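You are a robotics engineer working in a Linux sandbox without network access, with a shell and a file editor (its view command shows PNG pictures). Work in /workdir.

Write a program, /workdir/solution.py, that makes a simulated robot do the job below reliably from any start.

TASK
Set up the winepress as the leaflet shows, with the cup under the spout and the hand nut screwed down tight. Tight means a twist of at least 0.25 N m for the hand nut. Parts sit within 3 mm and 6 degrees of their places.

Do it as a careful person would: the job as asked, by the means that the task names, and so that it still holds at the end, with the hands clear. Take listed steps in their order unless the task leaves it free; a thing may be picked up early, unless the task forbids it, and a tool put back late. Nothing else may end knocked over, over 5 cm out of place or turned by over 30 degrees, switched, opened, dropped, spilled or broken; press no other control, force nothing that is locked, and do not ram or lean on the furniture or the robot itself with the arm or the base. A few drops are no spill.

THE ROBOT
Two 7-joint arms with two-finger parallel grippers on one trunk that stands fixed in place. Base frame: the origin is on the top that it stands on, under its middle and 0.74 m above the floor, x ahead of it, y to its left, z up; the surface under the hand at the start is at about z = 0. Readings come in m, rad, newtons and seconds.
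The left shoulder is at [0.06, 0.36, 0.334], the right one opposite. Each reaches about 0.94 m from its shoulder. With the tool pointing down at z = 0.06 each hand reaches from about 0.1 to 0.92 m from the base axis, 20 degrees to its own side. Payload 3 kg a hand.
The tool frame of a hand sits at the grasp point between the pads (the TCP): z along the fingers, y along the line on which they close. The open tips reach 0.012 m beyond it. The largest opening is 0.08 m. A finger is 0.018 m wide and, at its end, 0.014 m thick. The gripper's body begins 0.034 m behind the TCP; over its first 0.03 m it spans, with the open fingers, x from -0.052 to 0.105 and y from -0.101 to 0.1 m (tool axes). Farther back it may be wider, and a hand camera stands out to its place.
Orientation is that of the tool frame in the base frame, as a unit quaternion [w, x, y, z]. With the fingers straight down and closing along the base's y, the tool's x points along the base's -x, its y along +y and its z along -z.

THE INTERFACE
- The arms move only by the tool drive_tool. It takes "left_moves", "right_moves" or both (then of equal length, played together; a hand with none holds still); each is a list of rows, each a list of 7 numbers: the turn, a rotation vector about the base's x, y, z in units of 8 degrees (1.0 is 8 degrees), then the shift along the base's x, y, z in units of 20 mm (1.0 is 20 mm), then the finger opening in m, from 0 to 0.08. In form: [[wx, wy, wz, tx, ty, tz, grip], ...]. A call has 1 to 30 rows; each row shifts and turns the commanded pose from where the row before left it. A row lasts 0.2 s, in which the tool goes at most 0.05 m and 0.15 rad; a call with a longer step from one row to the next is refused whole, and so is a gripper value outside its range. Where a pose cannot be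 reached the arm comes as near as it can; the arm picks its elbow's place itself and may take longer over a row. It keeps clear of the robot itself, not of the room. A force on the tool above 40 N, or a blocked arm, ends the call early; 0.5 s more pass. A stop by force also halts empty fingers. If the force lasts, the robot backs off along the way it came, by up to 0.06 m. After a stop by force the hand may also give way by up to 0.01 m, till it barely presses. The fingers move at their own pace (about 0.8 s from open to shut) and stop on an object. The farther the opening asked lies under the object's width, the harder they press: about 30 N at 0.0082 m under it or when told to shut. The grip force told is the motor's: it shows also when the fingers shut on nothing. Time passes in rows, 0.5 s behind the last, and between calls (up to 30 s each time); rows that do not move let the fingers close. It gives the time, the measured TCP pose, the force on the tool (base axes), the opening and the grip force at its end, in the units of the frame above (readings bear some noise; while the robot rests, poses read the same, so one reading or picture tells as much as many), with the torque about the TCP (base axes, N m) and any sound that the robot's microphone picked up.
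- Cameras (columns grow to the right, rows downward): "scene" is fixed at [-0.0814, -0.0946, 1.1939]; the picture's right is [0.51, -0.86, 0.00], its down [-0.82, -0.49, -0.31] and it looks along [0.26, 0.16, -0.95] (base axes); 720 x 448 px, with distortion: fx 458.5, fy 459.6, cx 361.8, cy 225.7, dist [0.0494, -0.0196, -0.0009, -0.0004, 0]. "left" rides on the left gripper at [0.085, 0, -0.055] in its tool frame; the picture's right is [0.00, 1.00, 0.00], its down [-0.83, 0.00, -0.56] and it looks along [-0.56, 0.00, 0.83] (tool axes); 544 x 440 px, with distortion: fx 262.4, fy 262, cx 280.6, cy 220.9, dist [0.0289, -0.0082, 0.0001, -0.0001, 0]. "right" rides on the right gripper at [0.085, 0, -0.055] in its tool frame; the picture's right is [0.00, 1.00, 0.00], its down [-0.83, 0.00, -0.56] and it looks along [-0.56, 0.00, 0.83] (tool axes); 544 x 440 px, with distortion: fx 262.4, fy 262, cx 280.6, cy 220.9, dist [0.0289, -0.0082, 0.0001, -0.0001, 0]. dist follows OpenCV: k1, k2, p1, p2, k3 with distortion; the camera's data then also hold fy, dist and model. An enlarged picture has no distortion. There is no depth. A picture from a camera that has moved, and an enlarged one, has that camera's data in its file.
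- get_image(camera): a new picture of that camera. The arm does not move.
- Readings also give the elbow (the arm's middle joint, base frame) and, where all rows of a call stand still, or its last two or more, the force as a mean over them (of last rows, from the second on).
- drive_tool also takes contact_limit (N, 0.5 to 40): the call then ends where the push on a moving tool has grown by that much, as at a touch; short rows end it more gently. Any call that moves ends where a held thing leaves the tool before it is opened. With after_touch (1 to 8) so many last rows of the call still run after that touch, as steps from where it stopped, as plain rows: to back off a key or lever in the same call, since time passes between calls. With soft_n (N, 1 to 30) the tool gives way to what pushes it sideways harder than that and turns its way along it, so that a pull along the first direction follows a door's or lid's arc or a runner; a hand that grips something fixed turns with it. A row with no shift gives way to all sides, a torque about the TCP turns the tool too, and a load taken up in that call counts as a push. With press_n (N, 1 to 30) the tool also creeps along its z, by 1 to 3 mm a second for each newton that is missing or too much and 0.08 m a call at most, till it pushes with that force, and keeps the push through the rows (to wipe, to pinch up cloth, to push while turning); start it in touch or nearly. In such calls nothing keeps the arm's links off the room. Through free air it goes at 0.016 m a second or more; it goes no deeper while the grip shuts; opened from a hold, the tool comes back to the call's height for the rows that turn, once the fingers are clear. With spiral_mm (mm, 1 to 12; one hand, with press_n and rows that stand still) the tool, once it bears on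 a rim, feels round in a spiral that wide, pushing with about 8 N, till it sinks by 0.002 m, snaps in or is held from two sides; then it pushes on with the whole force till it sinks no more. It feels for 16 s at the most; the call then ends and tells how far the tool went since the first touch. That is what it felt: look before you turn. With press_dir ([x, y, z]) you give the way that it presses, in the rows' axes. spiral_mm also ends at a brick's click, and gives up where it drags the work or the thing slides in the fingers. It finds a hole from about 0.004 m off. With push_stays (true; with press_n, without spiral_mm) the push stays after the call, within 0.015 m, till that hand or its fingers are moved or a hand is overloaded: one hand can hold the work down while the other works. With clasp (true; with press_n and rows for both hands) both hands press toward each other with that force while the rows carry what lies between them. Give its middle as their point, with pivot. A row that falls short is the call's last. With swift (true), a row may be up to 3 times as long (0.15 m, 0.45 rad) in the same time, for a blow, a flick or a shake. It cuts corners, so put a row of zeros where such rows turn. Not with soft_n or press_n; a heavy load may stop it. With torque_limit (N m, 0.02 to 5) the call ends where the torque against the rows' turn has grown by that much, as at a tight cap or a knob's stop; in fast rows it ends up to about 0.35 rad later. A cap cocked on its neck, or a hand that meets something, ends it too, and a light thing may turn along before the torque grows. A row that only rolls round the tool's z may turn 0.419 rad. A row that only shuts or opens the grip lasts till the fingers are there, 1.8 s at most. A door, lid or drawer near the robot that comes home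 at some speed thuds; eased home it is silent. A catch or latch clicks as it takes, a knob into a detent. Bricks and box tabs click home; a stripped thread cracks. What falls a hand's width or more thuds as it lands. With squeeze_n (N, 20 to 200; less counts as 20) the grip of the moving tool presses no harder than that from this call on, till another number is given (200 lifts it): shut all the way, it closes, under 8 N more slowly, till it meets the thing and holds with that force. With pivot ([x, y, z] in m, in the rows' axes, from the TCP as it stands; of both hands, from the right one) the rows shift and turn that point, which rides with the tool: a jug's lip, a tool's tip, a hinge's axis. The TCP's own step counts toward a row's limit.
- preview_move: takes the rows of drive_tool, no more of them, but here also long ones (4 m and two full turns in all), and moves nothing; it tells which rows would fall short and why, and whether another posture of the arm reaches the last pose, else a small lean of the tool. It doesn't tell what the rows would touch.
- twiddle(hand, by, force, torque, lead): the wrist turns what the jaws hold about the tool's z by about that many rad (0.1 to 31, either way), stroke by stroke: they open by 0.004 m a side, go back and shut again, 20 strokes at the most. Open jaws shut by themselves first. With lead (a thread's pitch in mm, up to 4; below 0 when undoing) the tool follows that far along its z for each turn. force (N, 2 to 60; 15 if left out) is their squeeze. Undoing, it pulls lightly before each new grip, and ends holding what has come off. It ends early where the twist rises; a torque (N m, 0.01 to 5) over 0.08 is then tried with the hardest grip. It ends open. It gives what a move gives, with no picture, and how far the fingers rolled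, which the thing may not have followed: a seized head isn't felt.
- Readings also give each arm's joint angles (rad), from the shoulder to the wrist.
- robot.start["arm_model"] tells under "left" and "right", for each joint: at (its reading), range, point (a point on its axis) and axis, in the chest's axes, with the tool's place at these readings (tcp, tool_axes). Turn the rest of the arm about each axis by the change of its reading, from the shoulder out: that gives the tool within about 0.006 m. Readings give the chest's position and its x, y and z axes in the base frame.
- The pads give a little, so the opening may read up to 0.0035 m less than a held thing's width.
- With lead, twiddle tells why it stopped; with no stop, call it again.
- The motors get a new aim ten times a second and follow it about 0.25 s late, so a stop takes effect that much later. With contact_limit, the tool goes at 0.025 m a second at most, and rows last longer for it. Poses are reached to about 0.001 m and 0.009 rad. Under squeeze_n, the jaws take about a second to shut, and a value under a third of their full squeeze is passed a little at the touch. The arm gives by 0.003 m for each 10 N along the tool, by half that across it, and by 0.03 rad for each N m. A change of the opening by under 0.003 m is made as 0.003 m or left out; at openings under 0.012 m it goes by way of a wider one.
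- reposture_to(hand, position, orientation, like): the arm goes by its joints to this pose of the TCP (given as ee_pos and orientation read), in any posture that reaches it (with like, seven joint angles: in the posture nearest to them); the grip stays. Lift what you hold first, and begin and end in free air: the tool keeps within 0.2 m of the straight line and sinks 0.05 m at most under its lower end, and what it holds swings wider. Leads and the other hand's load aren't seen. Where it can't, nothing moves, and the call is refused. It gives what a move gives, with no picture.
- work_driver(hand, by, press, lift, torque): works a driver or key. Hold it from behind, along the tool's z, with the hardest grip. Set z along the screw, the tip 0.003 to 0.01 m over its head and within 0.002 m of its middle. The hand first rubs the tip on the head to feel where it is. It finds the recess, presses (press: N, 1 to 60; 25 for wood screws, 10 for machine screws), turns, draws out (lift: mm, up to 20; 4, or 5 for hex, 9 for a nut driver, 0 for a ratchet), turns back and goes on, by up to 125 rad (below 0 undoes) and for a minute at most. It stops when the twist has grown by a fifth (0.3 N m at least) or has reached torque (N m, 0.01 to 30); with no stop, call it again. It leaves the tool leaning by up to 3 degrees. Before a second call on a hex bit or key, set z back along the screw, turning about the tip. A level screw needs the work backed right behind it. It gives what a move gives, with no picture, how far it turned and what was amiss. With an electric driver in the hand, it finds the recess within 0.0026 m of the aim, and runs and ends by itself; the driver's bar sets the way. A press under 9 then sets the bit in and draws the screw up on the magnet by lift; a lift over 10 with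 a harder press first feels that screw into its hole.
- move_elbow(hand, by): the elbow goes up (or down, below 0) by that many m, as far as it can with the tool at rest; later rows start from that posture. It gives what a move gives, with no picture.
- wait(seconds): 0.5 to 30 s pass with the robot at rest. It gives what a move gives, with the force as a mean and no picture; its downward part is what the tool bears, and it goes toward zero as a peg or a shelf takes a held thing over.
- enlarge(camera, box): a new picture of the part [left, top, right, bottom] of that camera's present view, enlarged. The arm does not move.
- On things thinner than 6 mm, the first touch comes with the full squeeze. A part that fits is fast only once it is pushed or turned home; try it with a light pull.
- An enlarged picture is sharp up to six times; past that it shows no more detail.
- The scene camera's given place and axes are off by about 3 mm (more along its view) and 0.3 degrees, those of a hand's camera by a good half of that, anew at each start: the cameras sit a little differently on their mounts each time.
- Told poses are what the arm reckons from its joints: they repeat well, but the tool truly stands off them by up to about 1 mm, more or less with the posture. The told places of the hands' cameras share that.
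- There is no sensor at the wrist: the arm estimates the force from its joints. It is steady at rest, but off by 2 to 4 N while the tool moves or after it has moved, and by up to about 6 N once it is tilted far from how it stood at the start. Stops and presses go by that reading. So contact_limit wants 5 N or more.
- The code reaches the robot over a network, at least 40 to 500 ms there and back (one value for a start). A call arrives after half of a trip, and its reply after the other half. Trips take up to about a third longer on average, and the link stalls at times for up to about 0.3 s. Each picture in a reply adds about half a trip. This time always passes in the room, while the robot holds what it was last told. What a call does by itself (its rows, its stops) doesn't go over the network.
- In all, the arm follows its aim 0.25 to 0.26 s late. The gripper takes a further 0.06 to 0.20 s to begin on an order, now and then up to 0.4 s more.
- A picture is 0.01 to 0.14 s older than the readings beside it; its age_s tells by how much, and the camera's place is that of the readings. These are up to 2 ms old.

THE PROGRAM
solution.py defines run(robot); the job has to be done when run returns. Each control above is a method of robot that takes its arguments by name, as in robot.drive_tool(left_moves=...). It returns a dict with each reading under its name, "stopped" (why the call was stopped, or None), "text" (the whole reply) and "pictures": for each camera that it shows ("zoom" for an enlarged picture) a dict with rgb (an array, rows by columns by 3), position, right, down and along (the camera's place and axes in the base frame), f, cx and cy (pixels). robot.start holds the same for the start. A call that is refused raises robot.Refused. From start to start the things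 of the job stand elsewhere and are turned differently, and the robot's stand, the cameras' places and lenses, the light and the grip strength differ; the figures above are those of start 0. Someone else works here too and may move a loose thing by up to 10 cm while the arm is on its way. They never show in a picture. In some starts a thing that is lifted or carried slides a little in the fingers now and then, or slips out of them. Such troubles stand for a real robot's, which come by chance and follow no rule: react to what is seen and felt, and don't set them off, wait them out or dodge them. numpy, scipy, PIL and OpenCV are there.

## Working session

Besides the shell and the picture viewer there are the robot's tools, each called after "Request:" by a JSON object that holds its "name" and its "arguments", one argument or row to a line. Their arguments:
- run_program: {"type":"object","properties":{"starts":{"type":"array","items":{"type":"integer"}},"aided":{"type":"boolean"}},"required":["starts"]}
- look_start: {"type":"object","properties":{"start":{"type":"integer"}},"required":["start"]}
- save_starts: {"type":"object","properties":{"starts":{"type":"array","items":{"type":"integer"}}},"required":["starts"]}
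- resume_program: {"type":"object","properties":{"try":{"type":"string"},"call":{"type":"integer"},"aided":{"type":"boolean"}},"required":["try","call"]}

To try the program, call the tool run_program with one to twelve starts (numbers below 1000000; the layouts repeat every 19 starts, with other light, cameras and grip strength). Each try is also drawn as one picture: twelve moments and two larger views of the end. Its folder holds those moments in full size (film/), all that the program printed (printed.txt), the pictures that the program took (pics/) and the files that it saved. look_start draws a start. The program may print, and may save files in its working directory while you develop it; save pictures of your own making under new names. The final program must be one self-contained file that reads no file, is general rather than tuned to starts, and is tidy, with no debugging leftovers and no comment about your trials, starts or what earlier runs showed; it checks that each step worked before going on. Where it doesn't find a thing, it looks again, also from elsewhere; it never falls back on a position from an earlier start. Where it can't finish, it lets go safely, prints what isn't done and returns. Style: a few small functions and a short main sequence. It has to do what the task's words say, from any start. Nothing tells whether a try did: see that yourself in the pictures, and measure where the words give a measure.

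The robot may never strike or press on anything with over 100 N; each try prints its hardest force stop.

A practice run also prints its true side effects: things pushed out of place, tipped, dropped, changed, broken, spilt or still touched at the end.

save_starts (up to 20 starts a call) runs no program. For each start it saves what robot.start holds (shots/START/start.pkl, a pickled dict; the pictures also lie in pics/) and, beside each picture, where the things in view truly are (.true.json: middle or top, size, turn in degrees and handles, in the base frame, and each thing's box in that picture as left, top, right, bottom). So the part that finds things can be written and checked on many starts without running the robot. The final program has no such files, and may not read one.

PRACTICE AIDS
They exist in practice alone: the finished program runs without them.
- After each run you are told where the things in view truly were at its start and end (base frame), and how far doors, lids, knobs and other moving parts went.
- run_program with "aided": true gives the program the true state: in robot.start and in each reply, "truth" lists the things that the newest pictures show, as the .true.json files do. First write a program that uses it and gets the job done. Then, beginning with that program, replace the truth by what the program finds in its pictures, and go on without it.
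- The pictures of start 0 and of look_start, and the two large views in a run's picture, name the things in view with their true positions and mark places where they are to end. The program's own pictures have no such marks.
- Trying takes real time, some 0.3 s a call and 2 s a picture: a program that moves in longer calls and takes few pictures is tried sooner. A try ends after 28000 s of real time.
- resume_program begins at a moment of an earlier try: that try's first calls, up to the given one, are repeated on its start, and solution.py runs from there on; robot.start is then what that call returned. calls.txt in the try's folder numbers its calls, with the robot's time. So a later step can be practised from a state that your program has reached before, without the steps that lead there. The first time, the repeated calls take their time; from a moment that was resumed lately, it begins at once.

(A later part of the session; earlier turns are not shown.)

View /workdir/my/m.png

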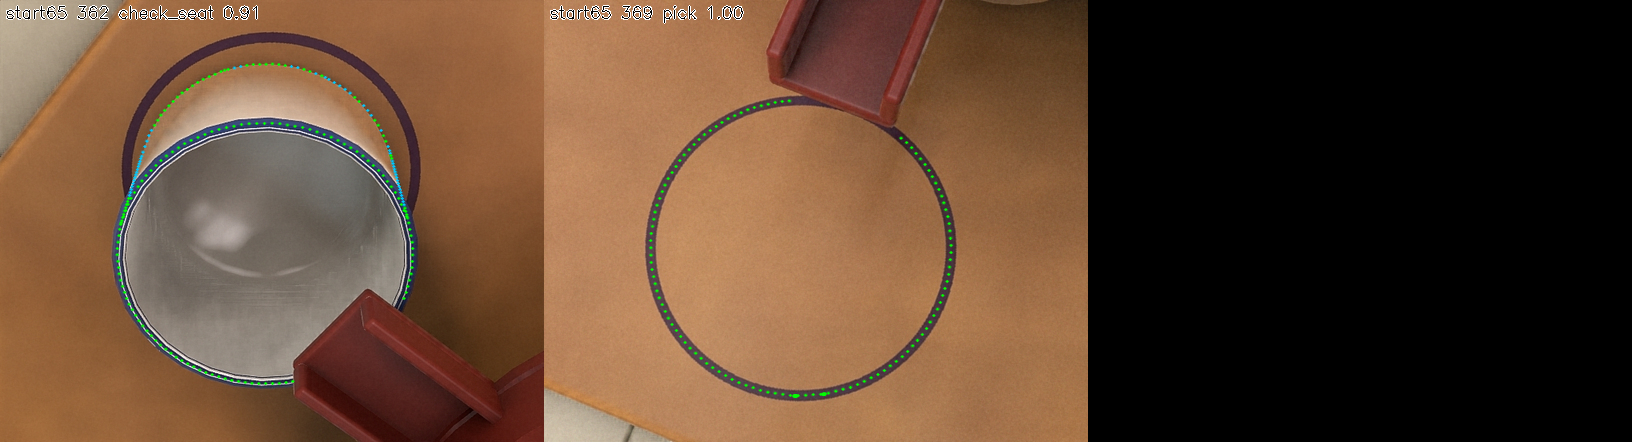

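```bash
cd /workdir && wc -l src/*.py && cat src/i_work.py
```

```text
  200 src/a_geom.py
  203 src/b_vis.py
  118 src/c_find.py
  114 src/d_parts.py
  188 src/e_arm.py
   99 src/f_hand.py
  142 src/g_bench.py
  108 src/h_look.py
  354 src/i_work.py
 1526 total


# ---------------------------------------------------------------- handling the parts

HELD = [5 * MM, 5 * MM, 1 * MM, 0.5 * DEG, 0.5 * DEG, 0.7 * DEG]
KNOWN = [1.5 * MM, 1.5 * MM, 1 * MM, 0.15 * DEG, 0.15 * DEG, 0.5 * DEG]
SEATED = [3 * MM, 3 * MM, 1 * MM, 0.7 * DEG, 0.7 * DEG, 5 * DEG]
TWIST = 0.45
PADS = frame(turn=(np.pi / 2, 0, 0))


def reach(hand, goal, slack=3 * MM):
    if (left := hand.feel(goal)) > slack:
        raise Trouble(f"the {hand.name} hand stopped {left / MM:.0f} mm short")


def venture(hand, goal):
    """Goes to a goal in close quarters, and notes the way back."""
    hand.way_out.insert(0, hand.pose)
    reach(hand, goal)


def withdraw(hand):
    while hand.way_out:
        reach(hand, hand.way_out[0], 0.01)
        del hand.way_out[0]


def look_at_load(bench, hand):
    """Measures how the load sits between the pads, where it may have slid or swung."""
    shape, picture = hand.load.shape, hand.picture(hand.held).relative_to(hand.pose @ PADS)
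    others = [Thing(PRESS, inverse(hand.pose @ PADS) @ bench.press.pose)]
    before = inverse(PADS) @ hand.load.pose

    def sought(pose, reach):
        return search(picture, Thing(shape, pose), reach, others=others, grain=max(0.8 * MM, reach / 8))

    same = clearest(fit(picture, sought(flat(z=aside) @ before, 4 * MM), HELD, others) for aside in (0, -2 * MM, 2 * MM))
    if same.score < 0.8:
        swung = sorted((sought(flat(yaw=swing * DEG) @ before, 0.012) for swing in range(-30, 31, 3)),
                       key=lambda thing: thing.score)
        swung = clearest(fit(picture, each, HELD[:5] + [3 * DEG], others) for each in swung[-3:])
        same = swung if swung.score > same.score + 0.1 else same
    if same.score < 0.45:
        raise Trouble(f"the {KINDS[shape].name} does not show in the hand")
    hand.load = Thing(shape, PADS @ same.pose, same.score)


def look_at_press(bench, hand):
    """The press's pose as the hand's camera sees it from where it is."""
    picture = hand.picture()
    press = fit(picture, bench.press, KNOWN, bench.seated + ([hand.held] if hand.load else []))
    return (press if press.score > 0.45 else bench.press).pose


def pick(bench, choice, part):
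    hand, grasp, kind = choice.hand, choice.grasp, KINDS[part.shape]
    go(bench, choice)
    bench.loose.remove(part)
    bench.last_seen = [part.middle[:2]]
    seen = locate(hand.picture(part), [Thing(part.shape, choice.pose)], 0.018, 10 * DEG, bench.things())
    if seen.score < 0.55 or seen.pose[:3, 2] @ choice.pose[:3, 2] < 0.8:
        raise Trouble(f"the {kind.name} is no longer where it was")
    if not kind.stance_of(seen.pose).turns:
        seen.pose = seen.pose @ flat(yaw=yaw_of(choice.pose) - yaw_of(seen.pose))
    at = seen.pose @ grasp.pose
    venture(hand, at @ frame((0, 0, -0.045)))
    venture(hand, at)
    hand.grip(0, squeeze_n=kind.squeeze)
    if abs(hand.reading("grip_width") - grasp.width) > 4 * MM:
        hand.grip(grasp.gape)
        raise Trouble(f"the fingers did not close on the {kind.name}")
    hand.load = Thing(part.shape, inverse(grasp.pose))
    hand.way_out = [shifted(at, (pose - choice.way[1])[:3, 3]) for pose in choice.way[2:]]
    withdraw(hand)
    if kind is WASHERS and abs(seen.pose[2, 3] - 8 * MM) < 3 * MM:
        bench.fixed.append(Thing(PEG_REST, flat(*seen.middle[:2])))
    look_at_load(bench, hand)


def lower(hand, pose, slack=4.5 * MM):
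    """Brings the load down on to the pose, and a little farther if nothing bears it there."""
    goal = pose @ inverse(hand.load.pose)
    hand.way_out.insert(0, hand.pose)
    hand.feel(shifted(goal, -2 * MM * UP))
    if (left := (hand.pose - goal)[2, 3]) > slack:
        raise Trouble(f"the {KINDS[hand.load.shape].name} was stopped {left / MM:.0f} mm too high")


def let_go(hand, play):
    hand.grip(hand.reading("grip_width") + play)
    hand.load, hand.way_out = None, [backed_off(hand.pose)]
    withdraw(hand)


def hold_of(hand):
    return Grasp(inverse(hand.load.pose), float(hand.reading("grip_width")), 0.08)


def align(bench, hand, wanted):
    """Steers the load to a pose told in the press's frame, by sight of both; gives the press's pose as seen."""
    for _ in range(4):
        look_at_load(bench, hand)
        press = look_at_press(bench, hand)
        goal = press @ wanted @ inverse(hand.load.pose)
        if gap(hand.held.pose, press @ wanted) < 0.8 * MM and np.linalg.norm(turn_between(goal, hand.pose)) < DEG:
            break
        reach(hand, goal)
    return press


def place(bench, choice, step, seat):
    hand = choice.hand
    go(bench, choice)
    target = inverse(bench.press.pose) @ choice.pose
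    stops = [shifted(target, seat[:3, :3] @ offset) for offset in step.way]
    for stop in stops[1:]:
        look_at_load(bench, hand)
        venture(hand, bench.press.pose @ stop @ inverse(hand.load.pose))
    lower(hand, align(bench, hand, stops[-1]) @ target)
    let_go(hand, step.play)
    check_seat(bench, hand, Thing(step.kind.shape, target))


def check_seat(bench, hand, wanted, least_score=0.45):
    """Books the part as seated if it shows at the wanted pose on the press, or as loose if it shows near it."""
    wanted = Thing(wanted.shape, look_at_press(bench, hand) @ wanted.pose)
    picture, others = hand.picture(wanted), [bench.press, *bench.seated]
    part = fit(picture, search(picture, wanted, 3 * MM, others=others, grain=0.8 * MM), SEATED, others)
    if part.score < 0.7:
        guesses = (search(picture, Thing(wanted.shape, shifted(wanted.pose, high * MM * UP)), 0.012,
                          np.arange(-10, 11, 5) * DEG, others) for high in (0, 3, 6))
        aside = clearest(fit(picture, guess, [5 * MM] * 3 + [5 * DEG] * 3, others) for guess in guesses)
        part = aside if aside.score > part.score + 0.1 else part
    off, turn = np.linalg.norm(part.middle - wanted.middle), np.linalg.norm(turn_between(part.pose, wanted.pose))
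    if part.score < least_score:
        raise Trouble(f"the {KINDS[part.shape].name} does not show on its seat")
    if off > 2.3 * MM or turn > 4.5 * DEG:
        bench.loose.append(part)
        raise Trouble(f"the {KINDS[part.shape].name} is {off / MM:.1f} mm and {turn / DEG:.0f} degrees off its seat")
    bench.seated.append(part)


def is_filled(bench, step, seat):
    """Takes a camera to a free view of the seat, and looks whether a part sits right on it."""
    part = Thing(step.kind.shape, bench.press.pose @ seat)
    views = [view for hand in bench.hands for view in ways_to_view(bench, hand, part.middle, 0.22, (8, 30)) if view]
    for view in views:
        view.comfort -= 4 * bench.press.hides((view.pose @ CAMERA)[:3, 3], apply(part.pose, part.shape.skin), -MM).mean()
    try:
        go(bench, view := best(views))
        check_seat(bench, view.hand, Thing(part.shape, seat), 0.6)
    except Trouble:
        return False
    return True


def free_poses(bench, shape, rest):
    """Poses like the given one on open table, well away from everything."""
    spots = np.array([(x, y, 0.01) for x in np.arange(0.24, 0.66, 0.05) for y in np.arange(-0.4, 0.41, 0.05)])
    things = [Thing(WALL, bench.wall), *bench.things()]
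    spots = spots[np.min([thing.distance(spots) for thing in things], axis=0) > shape.radius + 0.035]
    return [flat(x, y, 0, yaw * DEG) @ rest for x, y, _ in spots[::len(spots) // 24 + 1] for yaw in range(0, 360, 30)]


def set_down(bench, hand, stance=None, holds=()):
    """Puts the load on the table in that stance, if possible where one of the holds (a hand and its grasp) can take it.

    A load that has swung too far to be levelled is put down with one edge first.
    """
    kind, hold, up = KINDS[hand.load.shape], hold_of(hand), hand.held.pose[2, :3]
    hold.gape, stance = hold.width + 0.012, stance or kind.stance_of(hand.held.pose)
    for share in (0, 0.5, 1):
        turn = Rotation.align_vectors(UP, share * up + (1 - share) * stance.pose[2, :3])[0].as_rotvec()
        poses = free_poses(bench, kind.shape, resting(kind.shape, turn) if share else stance.pose)
        if ways := list(filter(None, ways_to_take(bench, hand, hold, poses))):
            break
    else:
        raise Trouble(f"no room to put the {kind.name} down")
    later = [[way.comfort for way in ways_to_take(bench, *each, [way.pose for way in ways])] for each in holds]
    for way, comfort in zip(ways, np.max(later + [[-2] * len(ways)], axis=0)):
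        way.comfort += comfort - 2 * gap(way.way[-1], hand.pose)
    choice = best(ways)
    choice.posture = hand.arm.solve(choice.posture[None], choice.way[-1][None], 8)[0][0]
    go(bench, choice)
    with suppress(Trouble):
        look_at_load(bench, hand)
    hand.feel(shifted(choice.pose @ inverse(hand.load.pose), 0.02 * UP))
    lower(hand, choice.pose, 0.025)
    bench.loose.append(Thing(kind.shape, choice.pose))
    let_go(hand, 0.012)


def shift_part(bench, parts, holds):
    """Tips a toppled part toward upright; or moves a part to where it can be tipped, or taken with one of the holds."""
    options = []
    for part in parts:
        stances, stance = KINDS[part.shape].stances, KINDS[part.shape].stance_of(part.pose)
        for grasps, goal, gain in ((stance.tips, stances[stances.index(stance) - 1], 1), (stance.grasps, stance, 0)):
            choice = best(way_to_take(bench, hand, grasp, part) for hand, grasp in product(bench.hands, grasps))
            options.append((choice.comfort + gain, choice, part, goal))
    _, choice, part, goal = max(options, key=lambda option: option[0])
    pick(bench, choice, part)
    set_down(bench, choice.hand, goal, list(product(bench.hands, goal.tips)) or holds)


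def fetch(bench, step, seats):
    """Picks up the handiest part; or moves an awkward one so that it can be taken well."""
    kind = step.kind
    parts = [part for part in bench.loose if part.shape is kind.shape]
    if not parts:
        raise Stuck(f"no {kind.name} was found")
    upright = [part for part in parts if kind.stance_of(part.pose) is kind.stances[0]]
    for part, seat in product(upright, seats):
        if np.linalg.norm(part.middle - apply(bench.press.pose @ seat, part.shape.middle)) < 0.02:
            return pick(bench, best(way_to_seat(bench, hand, grasp, step, seat, misplaced=part)
                                    for hand in bench.hands for grasp in step.grasps), part)
    options, holds = [], []
    for hand, grasp in product(bench.hands, step.grasps):
        if seating := best(way_to_seat(bench, hand, grasp, step, seat, parts[0]) for seat in seats):
            holds.append((hand, grasp))
            options += [(seating.comfort, way_to_take(bench, hand, grasp, part), part) for part in upright]
    if not holds:
        raise Trouble("the seat is out of reach")
    if options := [option for option in options if option[1].comfort > -0.2]:
        return pick(bench, *max(options, key=lambda option: option[0] + option[1].comfort)[1:])
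    shift_part(bench, parts, holds)


def deliver(bench, hand, step, seats):
    """Seats the hand's load and strikes that seat off the list; puts the load down if it is held too awkwardly."""
    ways = [way_to_seat(bench, hand, hold_of(hand), step, seat) for seat in seats]
    which = np.argmax([way.comfort for way in ways])
    if ways[which].comfort < -0.5:
        return set_down(bench, hand)
    place(bench, ways[which], step, seats[which])
    del seats[which]


def recover(bench):
    """Backs the hands out of whatever they were doing; frees one that is not sure of its load."""
    for hand in bench.hands:
        if hand.lost_at is not None:
            bench.last_seen, hand.lost_at, hand.attempt = [hand.lost_at], None, None
        if hand.attempt is not None:
            hand.failures.append(hand.attempt)
        with suppress(Trouble):
            withdraw(hand)
        hand.attempt, hand.way_out = None, []
        if hand.load:
            try:
                look_at_load(bench, hand)
            except Trouble:
                with suppress(Trouble):
                    set_down(bench, hand)


def persist(bench, name, action, tries):
    """Repeats the action, recovering from its troubles, till it tells that it is done."""
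    for hand in bench.hands:
        hand.attempt, hand.failures = None, []
    for _ in range(tries):
        try:
            if action():
                return
        except Trouble as trouble:
            print(f"{name}: {trouble}")
            recover(bench)
    raise Stuck(f"{name}: too many tries")


def do_step(bench, step):
    seats = list(step.seats)

    def advance():
        if holding := [hand for hand in bench.hands if hand.load]:
            deliver(bench, holding[0], step, seats)
        else:
            survey(bench, [step.kind])
            seats[:] = [seat for seat in seats if not (bench.lacks(step.kind) and is_filled(bench, step, seat))]
            if seats:
                fetch(bench, step, seats)
        return not seats

    persist(bench, step.name, advance, 8 + 8 * len(seats))


def check_cup(bench):
    """Makes sure that the cup is still under the spout before anything is pressed."""
    step = STEPS[0]
    bench.seated = [part for part in bench.seated if part.shape is not CUP]
    if not is_filled(bench, step, step.seats[0]):
        do_step(bench, step)


def tighten(bench):
    """Screws the hand nut down till the twist is reached, and checks that it has come down on the washer."""
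    nut, grasp = next(part for part in bench.seated if part.shape is NUT), NUTS.stances[0].grasps[0]
    poses = NUTS.same_poses(flat(*nut.pose[:3, 3], yaw_of(nut.pose)))
    ways = [way for hand in bench.hands for way in choices(
        hand, bench.mover(hand, grasp.gape, at_seat=True), [[backed_off(at), at] for at in poses @ grasp.pose], poses, grasp)]
    for way in filter(None, ways):
        way.comfort -= 0.3 * abs(way.posture[6] - EASY[6])
    choice = best(ways)
    hand = choice.hand
    go(bench, choice)
    seen = fit(hand.picture(nut), Thing(NUT, choice.pose), SEATED, bench.things(but=nut))
    venture(hand, flat(*seen.pose[:3, 3], yaw_of(seen.pose)) @ grasp.pose)
    for _ in range(6):
        if stopped := hand.call("twiddle", hand=hand.name, by=31, force=15, torque=TWIST, lead=2):
            break
    hand.opening, hand.way_out = 0.08, [backed_off(hand.pose)]
    withdraw(hand)
    down = look_at_press(bench, hand) @ NUT_DOWN
    picture, others = hand.picture(nut), bench.things(but=nut)
    seen = clearest(fit(picture, search(picture, Thing(NUT, shifted(down, high * MM * UP)), 2 * MM,
                                        np.arange(0, 60, 4) * DEG, others), SEATED, others) for high in range(0, 13, 3))
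    nut.pose = seen.pose
    if seen.score < 0.5 or gap(seen.pose, down) > 2.5 * MM:
        raise Trouble("the nut has not come down on the washer")
    if "rose to the torque" not in (stopped or ""):
        raise Trouble("the twist was not reached")
    return True


def stand_down(bench):
    """Puts down whatever is still held, and takes the hands clear."""
    for hand in bench.hands:
        if hand.load:
            try:
                set_down(bench, hand)
            except Trouble:
                with suppress(Trouble):
                    hand.feel(shifted(hand.pose, -hand.pose[2, 3] * UP))
                    let_go(hand, 0.012)
    for hand in bench.hands * 2 * (bench.wall is not None):
        with suppress(Trouble):
            park(bench, hand)


def run(robot):
    bench, to_do = Bench(robot), [step.name for step in STEPS] + ["tightening"]
    try:
        get_bearings(bench)
        calibrate(bench)
        survey(bench, KINDS.values())
        for step in STEPS:
            do_step(bench, step)
            del to_do[0]
        check_cup(bench)
        persist(bench, to_do[0], lambda: tighten(bench), 4)
    except (Trouble, Stuck) as reason:
        print(f"Not done: {', '.join(to_do)} ({reason})")
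    stand_down(bench)
```

```bash
cd /workdir && cat src/a_geom.py src/b_vis.py
```

```text
"""Sets up the winepress: cup, half boards, two layers of blocks, plate, washer and hand nut.

Lengths are in metres, angles in radians, and poses are 4 x 4 matrices in the base frame.
"""
from contextlib import suppress
from dataclasses import dataclass
from functools import cached_property
from itertools import chain, product

import cv2
import numpy as np
from scipy import ndimage
from scipy.linalg import eigh
from scipy.optimize import least_squares
from scipy.sparse.csgraph import shortest_path
from scipy.spatial import ConvexHull, cKDTree
from scipy.spatial.transform import Rotation

MM = 0.001
DEG = np.pi / 180
UP = np.array([0.0, 0.0, 1.0])
HANDS = ("left", "right")


# ---------------------------------------------------------------- poses and shapes

def frame(position=(0, 0, 0), turn=(0, 0, 0)):
    pose = np.eye(4)
    pose[:3, :3], pose[:3, 3] = Rotation.from_rotvec(turn).as_matrix(), position
    return pose


def flat(x=0.0, y=0.0, z=0.0, yaw=0.0):
    return frame((x, y, z), (0, 0, yaw))


def tool(x, y, z, yaw=0.0, lean=0.0):
    """A hand that points down; its wrist leans toward the yaw's heading, away from its camera."""
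    return flat(x, y, z, yaw) @ frame(turn=(0, np.pi + lean, 0))


def shifted(pose, by):
    return frame(by) @ pose


def apply(pose, points):
    return points @ pose[:3, :3].T + pose[:3, 3]


def inverse(pose):
    return np.linalg.inv(pose)


def yaw_of(pose):
    return np.arctan2(pose[1, 0], pose[0, 0])


def turn_between(a, b):
    return Rotation.from_matrix(b[:3, :3] @ a[:3, :3].T).as_rotvec()


def gap(a, b):
    return np.linalg.norm(a[:3, 3] - b[:3, 3])


def tilt_of(pose):
    return np.arccos(np.clip(pose[2, 2], -1, 1))


def unit(vectors):
    return vectors / (np.linalg.norm(vectors, axis=-1, keepdims=True) + 1e-12)


def box(x0, x1, y0, y1, z0, z1):
    """Corners of a box; like the other building blocks it takes millimetres."""
    return np.array(list(product((x0, x1), (y0, y1), (z0, z1)))) * MM


def circle(radius, z, x=0.0, y=0.0, start=0.0, end=2 * np.pi, count=49):
    angle = np.linspace(start, end, count)
    return np.c_[x + radius * np.cos(angle), y + radius * np.sin(angle), np.full(count, z)] * MM


def disc(radius, z0, z1, **where):
    return np.r_[circle(radius, z0, **where), circle(radius, z1, **where)]


def around(solid, count):
    return [apply(flat(yaw=2 * np.pi * i / count), solid) for i in range(count)]


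def mirrored(solid):
    return [solid, solid * (-1, 1, 1)]


def spaced(a, b, step):
    count = max(1, round(np.linalg.norm(b - a) / step))
    return a + (np.arange(count)[:, None] + 0.5) / count * (b - a)


class Shape:
    """A union of convex solids, with points along its edges and along the lines drawn on it.

    rim is the width of the blue band along its upper edge, if it has one.
    """

    def __init__(self, solids, lines=(), step=1.5 * MM, rim=0.0):
        hulls = [ConvexHull(solid) for solid in solids]
        self.planes = [np.unique(hull.equations.round(7), axis=0) for hull in hulls]
        self.solids, self.corners, self.rim = solids, np.concatenate(solids), rim
        self.middle = (self.corners.min(0) + self.corners.max(0)) / 2
        self.radius = np.linalg.norm(self.corners - self.middle, axis=1).max()
        rows = []
        for hull in hulls:
            for i, k in np.argwhere(hull.neighbors > np.arange(len(hull.neighbors))[:, None]):
                faces = hull.equations[[i, hull.neighbors[i, k]], :3]
                if faces[0] @ faces[1] < 0.9999:
                    a, b = hull.points[np.delete(hull.simplices[i], k)]
                    rows += [(point, unit(b - a), *faces) for point in spaced(a, b, step)]
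        rows = np.array(rows)
        point, one, other = rows[:, 0], rows[:, 2], rows[:, 3]
        sides = (one - other, other - one, one + other)
        filled = sum(self.distance(point + 0.3 * MM * unit(side)) < -0.1 * MM for side in sides)
        self.sharp = (one * other).sum(1) < 0.85
        keep = np.where(self.sharp, filled % 2 == 0, filled == 0)
        drawn = [(point, unit(b - a), (0, 0, 0), (0, 0, 0))
                 for line in lines for a, b in zip(line, line[1:]) for point in spaced(a, b, step)]
        self.edges = np.concatenate([rows[keep], np.reshape(drawn, (-1, 4, 3))])
        self.sharp = np.r_[self.sharp[keep], np.ones(len(drawn), bool)]

    @cached_property
    def skin(self):
        """About sixty points spread over the edges."""
        return self.edges[::len(self.edges) // 60 + 1, 0]

    def distance(self, points):
        """A lower bound of each point's distance from the shape, negative inside."""
        return np.min([(points @ planes[:, :3].T + planes[:, 3]).max(-1) for planes in self.planes], axis=0)

    def hides(self, eye, points, margin=-0.1 * MM):
        """Which points cannot be seen from the eye because the shape is in the way."""
        hidden = np.zeros(len(points), bool)
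        for planes in self.planes:
            height = points @ planes[:, :3].T + planes[:, 3] - margin
            slope = (eye - points) @ planes[:, :3].T
            crossing = -height / np.where(np.abs(slope) < 1e-12, 1e-12, slope)
            enters = np.where(slope < 0, crossing, 0).max(1)
            hidden |= np.maximum(enters, 0) < np.minimum(np.where(slope < 0, 1, crossing).min(1), 1)
        return hidden

    def outline(self, eye):
        """Points and directions of the edges that show from the eye."""
        point, along, one, other = self.edges.transpose(1, 0, 2)
        front, back = (((eye - point) * face).sum(1) >= 0 for face in (one, other))
        shows = np.flatnonzero(np.where(self.sharp, front | back, front != back))
        shows = shows[~self.hides(eye, point[shows])]
        return point[shows], along[shows]


def line(*points):
    return np.array(points) * MM


PRESS = Shape(
    [box(-114.6, 193.3, -104.3, 104.3, 0, 12), disc(99.6, 61.6, 81.2), box(95, 131, -10.8, 10.8, 60, 72),
     disc(77.8, 84.5, 96), disc(66.7, 96, 140), *around(box(68.8, 76.6, -9.9, 9.9, 96, 164.8), 20),
     np.r_[disc(8, 139, 245), circle(6, 247)]],
    [circle(32.2, 12, x=146.4), circle(34, 12, x=146.4), circle(95, 81.2), circle(77.8, 138.6), circle(77.8, 151.2)],
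    step=3 * MM)
HALF_BOARD = Shape(
    [disc(66.3, 0, 14, start=0.0377, end=np.pi - 0.0377, count=33),
     np.r_[box(-19, 19, 26.5, 40.5, 14, 25), box(-16, 16, 26.5, 40.5, 25, 30)],
     *mirrored(np.r_[box(41.4, 50, 7.5, 29.5, 14, 14), box(44, 50, 7.5, 29.5, 14, 20)])],
    [circle(9.5, 14, start=0.27, end=np.pi - 0.27, count=13)])
BLOCK = Shape(
    [box(-50, 50, -10, 10, 4, 22),
     *[np.r_[box(*wide, -10, 10, low, low), box(*narrow, -10, 10, high, high)]
       for wide, narrow in (((-19.5, 19.5), (-17.6, 17.6)), ((40.7, 50), (42.5, 50)), ((-40.7, -50), (-42.5, -50)))
       for low, high in ((4, 0), (22, 26))]])
PLATE = Shape([disc(43, 0, 6.5), disc(18, 6.5, 21)], [circle(8.8, 21)])
WASHER = Shape([disc(18, 0, 7)], [circle(10, 7)])
PEG_REST = Shape([disc(42, 0, 2, count=13), disc(7, 2, 13, count=13)], step=1)
NUT = Shape([disc(24, 8, 24), disc(15, 0, 8),
             *around(np.r_[disc(5.8, 9.7, 22.3, x=22.6, count=17), disc(4.2, 8, 24, x=22.6, count=17)], 6)],
            [circle(8.5, 24), circle(10, 0)])
CUP = Shape([np.concatenate([circle(*ring, count=33) for ring in ((25, 0), (26.8, 0.5), (28, 1.8), (28.5, 3.5), (28.7, 38.8))])],
            rim=2.4 * MM)
LEAFLET = Shape(
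    [np.r_[box(-210, 210, -96, -94, 3, 3), box(-210, 210, 52.4, 54.4, 265, 266)]],
    [line((50, -90.6, 14), (152, -90.6, 14), (152, -57.6, 72.5), (50, -57.6, 72.5), (50, -90.6, 14))], step=6 * MM)
FINGER = Shape([box(-9, 9, 0, 15, -6, 12), np.r_[box(-9, 9, 7, 15, -6, -6), box(-11, 11, 12, 27, -40, -25)]], step=5 * MM)
PRESS_BULK = Shape([box(-115, 194, -105, 105, 0, 13), disc(101, 12, 82, count=25), box(95, 131, -11, 11, 60, 72),
                    disc(79, 82, 140, count=25), *around(box(68, 77, -21, 21, 140, 165), 12),
                    disc(8, 140, 247, count=13)], step=1)
LEAFLET_BULK = Shape([np.r_[box(-210, 210, -96, 96, 0, 3), box(-210, 210, 52, 56, 265, 266)]], step=1)
WALL = Shape([box(0, 300, -1500, 1500, -100, 1500)], step=1)
ARM_BASE = Shape([np.r_[disc(80, 0, 60, count=13), circle(60, 140, count=13), box(-110, 65, -108, 108, 0, 30)],
                  disc(60, 140, 390, count=13), box(-50, 50, -125, 125, 275, 385)], step=1)
POLE = Shape([disc(48, 0, 70, count=13), box(-125, 68, -25, 25, 65, 120),
              np.r_[circle(19, 100, x=-5, count=9), circle(19, 1100, x=-205, count=9)]], step=1)


# ---------------------------------------------------------------- pictures

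TABLE_TINT = np.array([5.0, 0.06, 0.17])
TABLE_COLOUR = (-0.1, -0.01, 0.01), (0.6, 0.05, 0.05)
WALL_COLOUR = (-0.6, -0.23, 0.07), (0.8, 0.07, 0.15)
POMACE_COLOUR = (-1.2, 0.5, -0.6), (0.6, 0.3, 0.25)


@dataclass(eq=False)
class Thing:
    shape: Shape
    pose: np.ndarray
    score: float = 1.0

    @property
    def middle(self):
        return apply(self.pose, self.shape.middle)

    def distance(self, points):
        return self.shape.distance(apply(inverse(self.pose), points))

    def hides(self, eye, points, margin=0.5 * MM):
        back = inverse(self.pose)
        return self.shape.hides(apply(back, eye), apply(back, points), margin)


def turned(thing, turn, shift=0):
    """The thing's pose after a turn about its middle, and a shift."""
    return frame(thing.middle + shift, turn) @ frame(-thing.middle) @ thing.pose


def gradient(image, blur):
    """Slopes along the rows and columns, per length of the blur."""
    smooth = cv2.GaussianBlur(image, (0, 0), blur)
    return [cv2.Sobel(smooth, cv2.CV_32F, *way, scale=blur / 8) for way in ((1, 0), (0, 1))]


def camera_pose(data):
    pose = np.eye(4)
    pose[:3] = np.transpose([data[key] for key in ("right", "down", "along", "position")])
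    return pose


class Picture:
    """An undistorted picture, the camera's pose, and the things known to block its view."""

    def __init__(self, data, pose, blockers=()):
        self.data, self.pose, self.eye, self.blockers = data, pose, pose[:3, 3], list(blockers)
        self.focus, self.centre = data["f"], np.array([data["cx"], data["cy"]])
        self.rgb = np.asarray(data["rgb"], np.float32)
        self.size = np.array(self.rgb.shape[1::-1])

    def relative_to(self, origin):
        """The same picture, with all places told in that frame."""
        back = inverse(origin)
        return Picture(self.data, back @ self.pose, [Thing(each.shape, back @ each.pose) for each in self.blockers])

    def project(self, points):
        local = (points - self.eye) @ self.pose[:3, :3]
        return self.centre + self.focus * local[..., :2] / np.maximum(local[..., 2:], 1e-4)

    def covers(self, pixels, border=3):
        return ((pixels >= border) & (pixels < self.size - 1 - border)).all(-1)

    def pixels_per_metre(self, point):
        return self.focus / ((point - self.eye) @ self.pose[:3, 2])

    def shows(self, points, others=()):
        seen = self.covers(self.project(points))
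        for thing in [*self.blockers, *others]:
            seen[seen] = ~thing.hides(self.eye, points[seen])
        return seen

    def has_good_view(self, thing, others=(), share=0.95):
        line_of_sight = self.eye - thing.middle
        return (np.linalg.norm(line_of_sight) < 0.8 and unit(line_of_sight)[2] > 0.45
                and self.shows(apply(thing.pose, thing.shape.corners), others).mean() >= share)

    def edges_of(self, thing, others=()):
        """The thing's edge points in view (in its own frame), and their normals in the picture."""
        local, along = thing.shape.outline(apply(inverse(thing.pose), self.eye))
        points = apply(thing.pose, local)
        run = self.project(apply(thing.pose, local + 0.1 * MM * along)) - self.project(points)
        seen = self.shows(points, others)
        return local[seen], unit(run[seen])[:, ::-1] * (1, -1)

    def slopes(self, thing, grain=0.0):
        """The colours' slopes along the rows and columns, fit for finding the thing to within the grain.

        A blue rim is made to count as one edge, along its middle.
        """
        scale = np.clip(self.pixels_per_metre(thing.middle), 0, 12 / MM)
        blur, rim = max(1.0, 0.6 * grain * scale), thing.shape.rim * scale
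        colours = np.sqrt(self.rgb + 10)
        if not rim:
            return gradient(colours, blur)
        blue = cv2.GaussianBlur(colours[..., 2] - colours[..., 0], (0, 0), max(0.5, rim / 8))
        band = cv2.morphologyEx(blue, cv2.MORPH_TOPHAT, np.ones((2 * int(rim) + 3,) * 2))
        blur = 0.7 * max(blur, rim / 3)
        bends = gradient(np.dstack(gradient(band, blur)), blur)
        crest = bends[0][..., :1] + bends[1][..., 1:] < 0
        beside = cv2.dilate(cv2.GaussianBlur(band, (0, 0), blur), np.ones((2 * int(3 * blur) + 1,) * 2))[..., None] < 0.4
        return [np.dstack([24 * bend * crest, slope * beside]) for bend, slope in zip(bends, gradient(colours, blur))]

    def mask(self, things):
        mask = np.zeros(self.rgb.shape[:2], np.uint8)
        for thing in things:
            for solid in thing.shape.solids:
                points = apply(thing.pose, solid)
                points = points[(points - self.eye) @ self.pose[:3, 2] > 0.01]
                if len(points) > 2:
                    cv2.fillConvexPoly(mask, cv2.convexHull(self.project(points).round().astype(np.int32)), 1)
        return mask

    @cached_property
    def tints(self):
        """Brightness, red over green and green over blue, each against the table's own."""
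        red, green, blue = np.log(cv2.GaussianBlur(self.rgb, (0, 0), 0.7) + 3).transpose(2, 0, 1)
        tints = np.dstack([green, red - green, green - blue])
        beige = (np.abs(tints - TABLE_TINT) < (0.7, 0.09, 0.1)).all(-1)
        return tints - (np.median(tints[beige], axis=0) if beige.mean() > 0.03 else TABLE_TINT)

    def likeness(self, colour):
        usual, spread = colour
        return np.exp(-0.5 * (np.square((self.tints - usual) / spread).sum(-1) / 2) ** 2).astype(np.float32)


def sample(image, pixels):
    pixels = pixels.astype(np.float32)
    return cv2.remap(image, pixels[..., 0], pixels[..., 1], cv2.INTER_LINEAR, borderMode=cv2.BORDER_REPLICATE)


def edge_strength(slopes, pixels, normals):
    """How clearly an edge runs through the pixels, square to the normals; from 0 to 1."""
    sx, sy = (sample(slope, pixels) for slope in slopes)
    nx, ny = normals[:, None, :1], normals[:, None, 1:]
    across, aslant = (np.linalg.norm(part, axis=-1) for part in (sx * nx + sy * ny, sx * ny - sy * nx))
    strength = np.maximum(across - aslant, 0)
    return strength / (strength + 0.25)


def search(picture, thing, reach, yaws=(0,), others=(), grain=1.5 * MM):
    """The level shift and turn of the thing at which its edges meet the picture's best."""
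    slopes = picture.slopes(thing, grain)
    steps = np.arange(-round(reach / grain), round(reach / grain) + 1) * grain
    shifts = np.array([(x, y, 0) for x, y in product(steps, steps) if np.hypot(x, y) <= reach + grain / 2])
    best = Thing(thing.shape, thing.pose, 0.0)
    for yaw in yaws:
        pose = turned(thing, yaw * UP)
        local, normals = picture.edges_of(Thing(thing.shape, pose), others)
        if len(local) < 20:
            continue
        thin = slice(None, None, len(local) // 250 + 1)
        pixels = picture.project(apply(pose, local[thin])[:, None] + shifts)
        scores = (edge_strength(slopes, pixels, normals[thin]) * picture.covers(pixels)).mean(0)
        if scores.max() > best.score:
            best = Thing(thing.shape, shifted(pose, shifts[scores.argmax()]), scores.max())
    return best


def nearest_edges(slopes, pixels, normals, spread):
    """For each point, the distance along its normal to a near and clear edge, and how clear that is."""
    steps = np.arange(-np.ceil(2.5 * spread), np.ceil(2.5 * spread) + 1)
    profile = edge_strength(slopes, pixels[:, None] + steps[:, None] * normals[:, None], normals)
    before, peak, after = profile[:, :-2], profile[:, 1:-1], profile[:, 2:]
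    merit = peak * ((peak >= before) & (peak > after)) * np.exp(-0.5 * (steps[1:-1] / spread) ** 2)
    at = np.arange(len(pixels)), merit.argmax(1)
    fraction = 0.5 * (before - after)[at] / np.minimum((before + after - 2 * peak)[at], -1e-6)
    return steps[1:-1][at[1]] + np.clip(fraction, -0.5, 0.5), peak[at] * (merit[at] > 0)


def fit(picture, thing, slack, others=(), reach=2 * MM):
    """Refines a pose on the picture's edges.

    slack tells how far it may well be off: along the base's x, y, z, then about them.
    The score is the share of the thing's edges that the picture bears out; less if those all run one way.
    """
    slopes, scale = picture.slopes(thing), picture.pixels_per_metre(thing.middle)
    change, stiffness, pose = np.zeros(6), np.diag(1 / np.square(slack)), thing.pose
    fine = max(1.5, thing.shape.rim * scale / 2)
    for i, spread in enumerate(np.geomspace(np.clip(reach * scale, 2, 30), fine, 8).tolist() + [fine] * 2):
        if i % 4 == 0:
            local, normals = picture.edges_of(Thing(thing.shape, pose), others)
            if len(local) < 20:
                return Thing(thing.shape, pose, 0.0)
        points = apply(pose, local)
        pixels = picture.project(points)
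        miss, clear = nearest_edges(slopes, pixels, normals, spread)
        pull = np.stack([((picture.project(points + 1e-5 * axis) - pixels) * normals).sum(1) / 1e-5
                         for axis in np.eye(3)], axis=1)
        effect = np.c_[pull, np.cross(points - apply(pose, thing.shape.middle), pull)]
        step = np.zeros(6)
        for _ in range(4):
            weight = (clear / spread / (1 + ((miss - effect @ step) / (0.6 * spread)) ** 2)) ** 2 * 200 / len(miss)
            step = np.linalg.solve(effect.T * weight @ effect + stiffness,
                                   effect.T @ (weight * miss) - stiffness @ change)
        change += step
        pose = turned(thing, change[3:], change[:3])
    met = (np.abs(miss) < max(fine, 0.35 * MM * scale)) & (clear > 0.25)
    weakest = eigh(normals.T * met @ normals, normals.T @ normals + 1e-6 * np.eye(2), eigvals_only=True)[0]
    return Thing(thing.shape, pose, min(met.mean(), weakest + 0.3))
```

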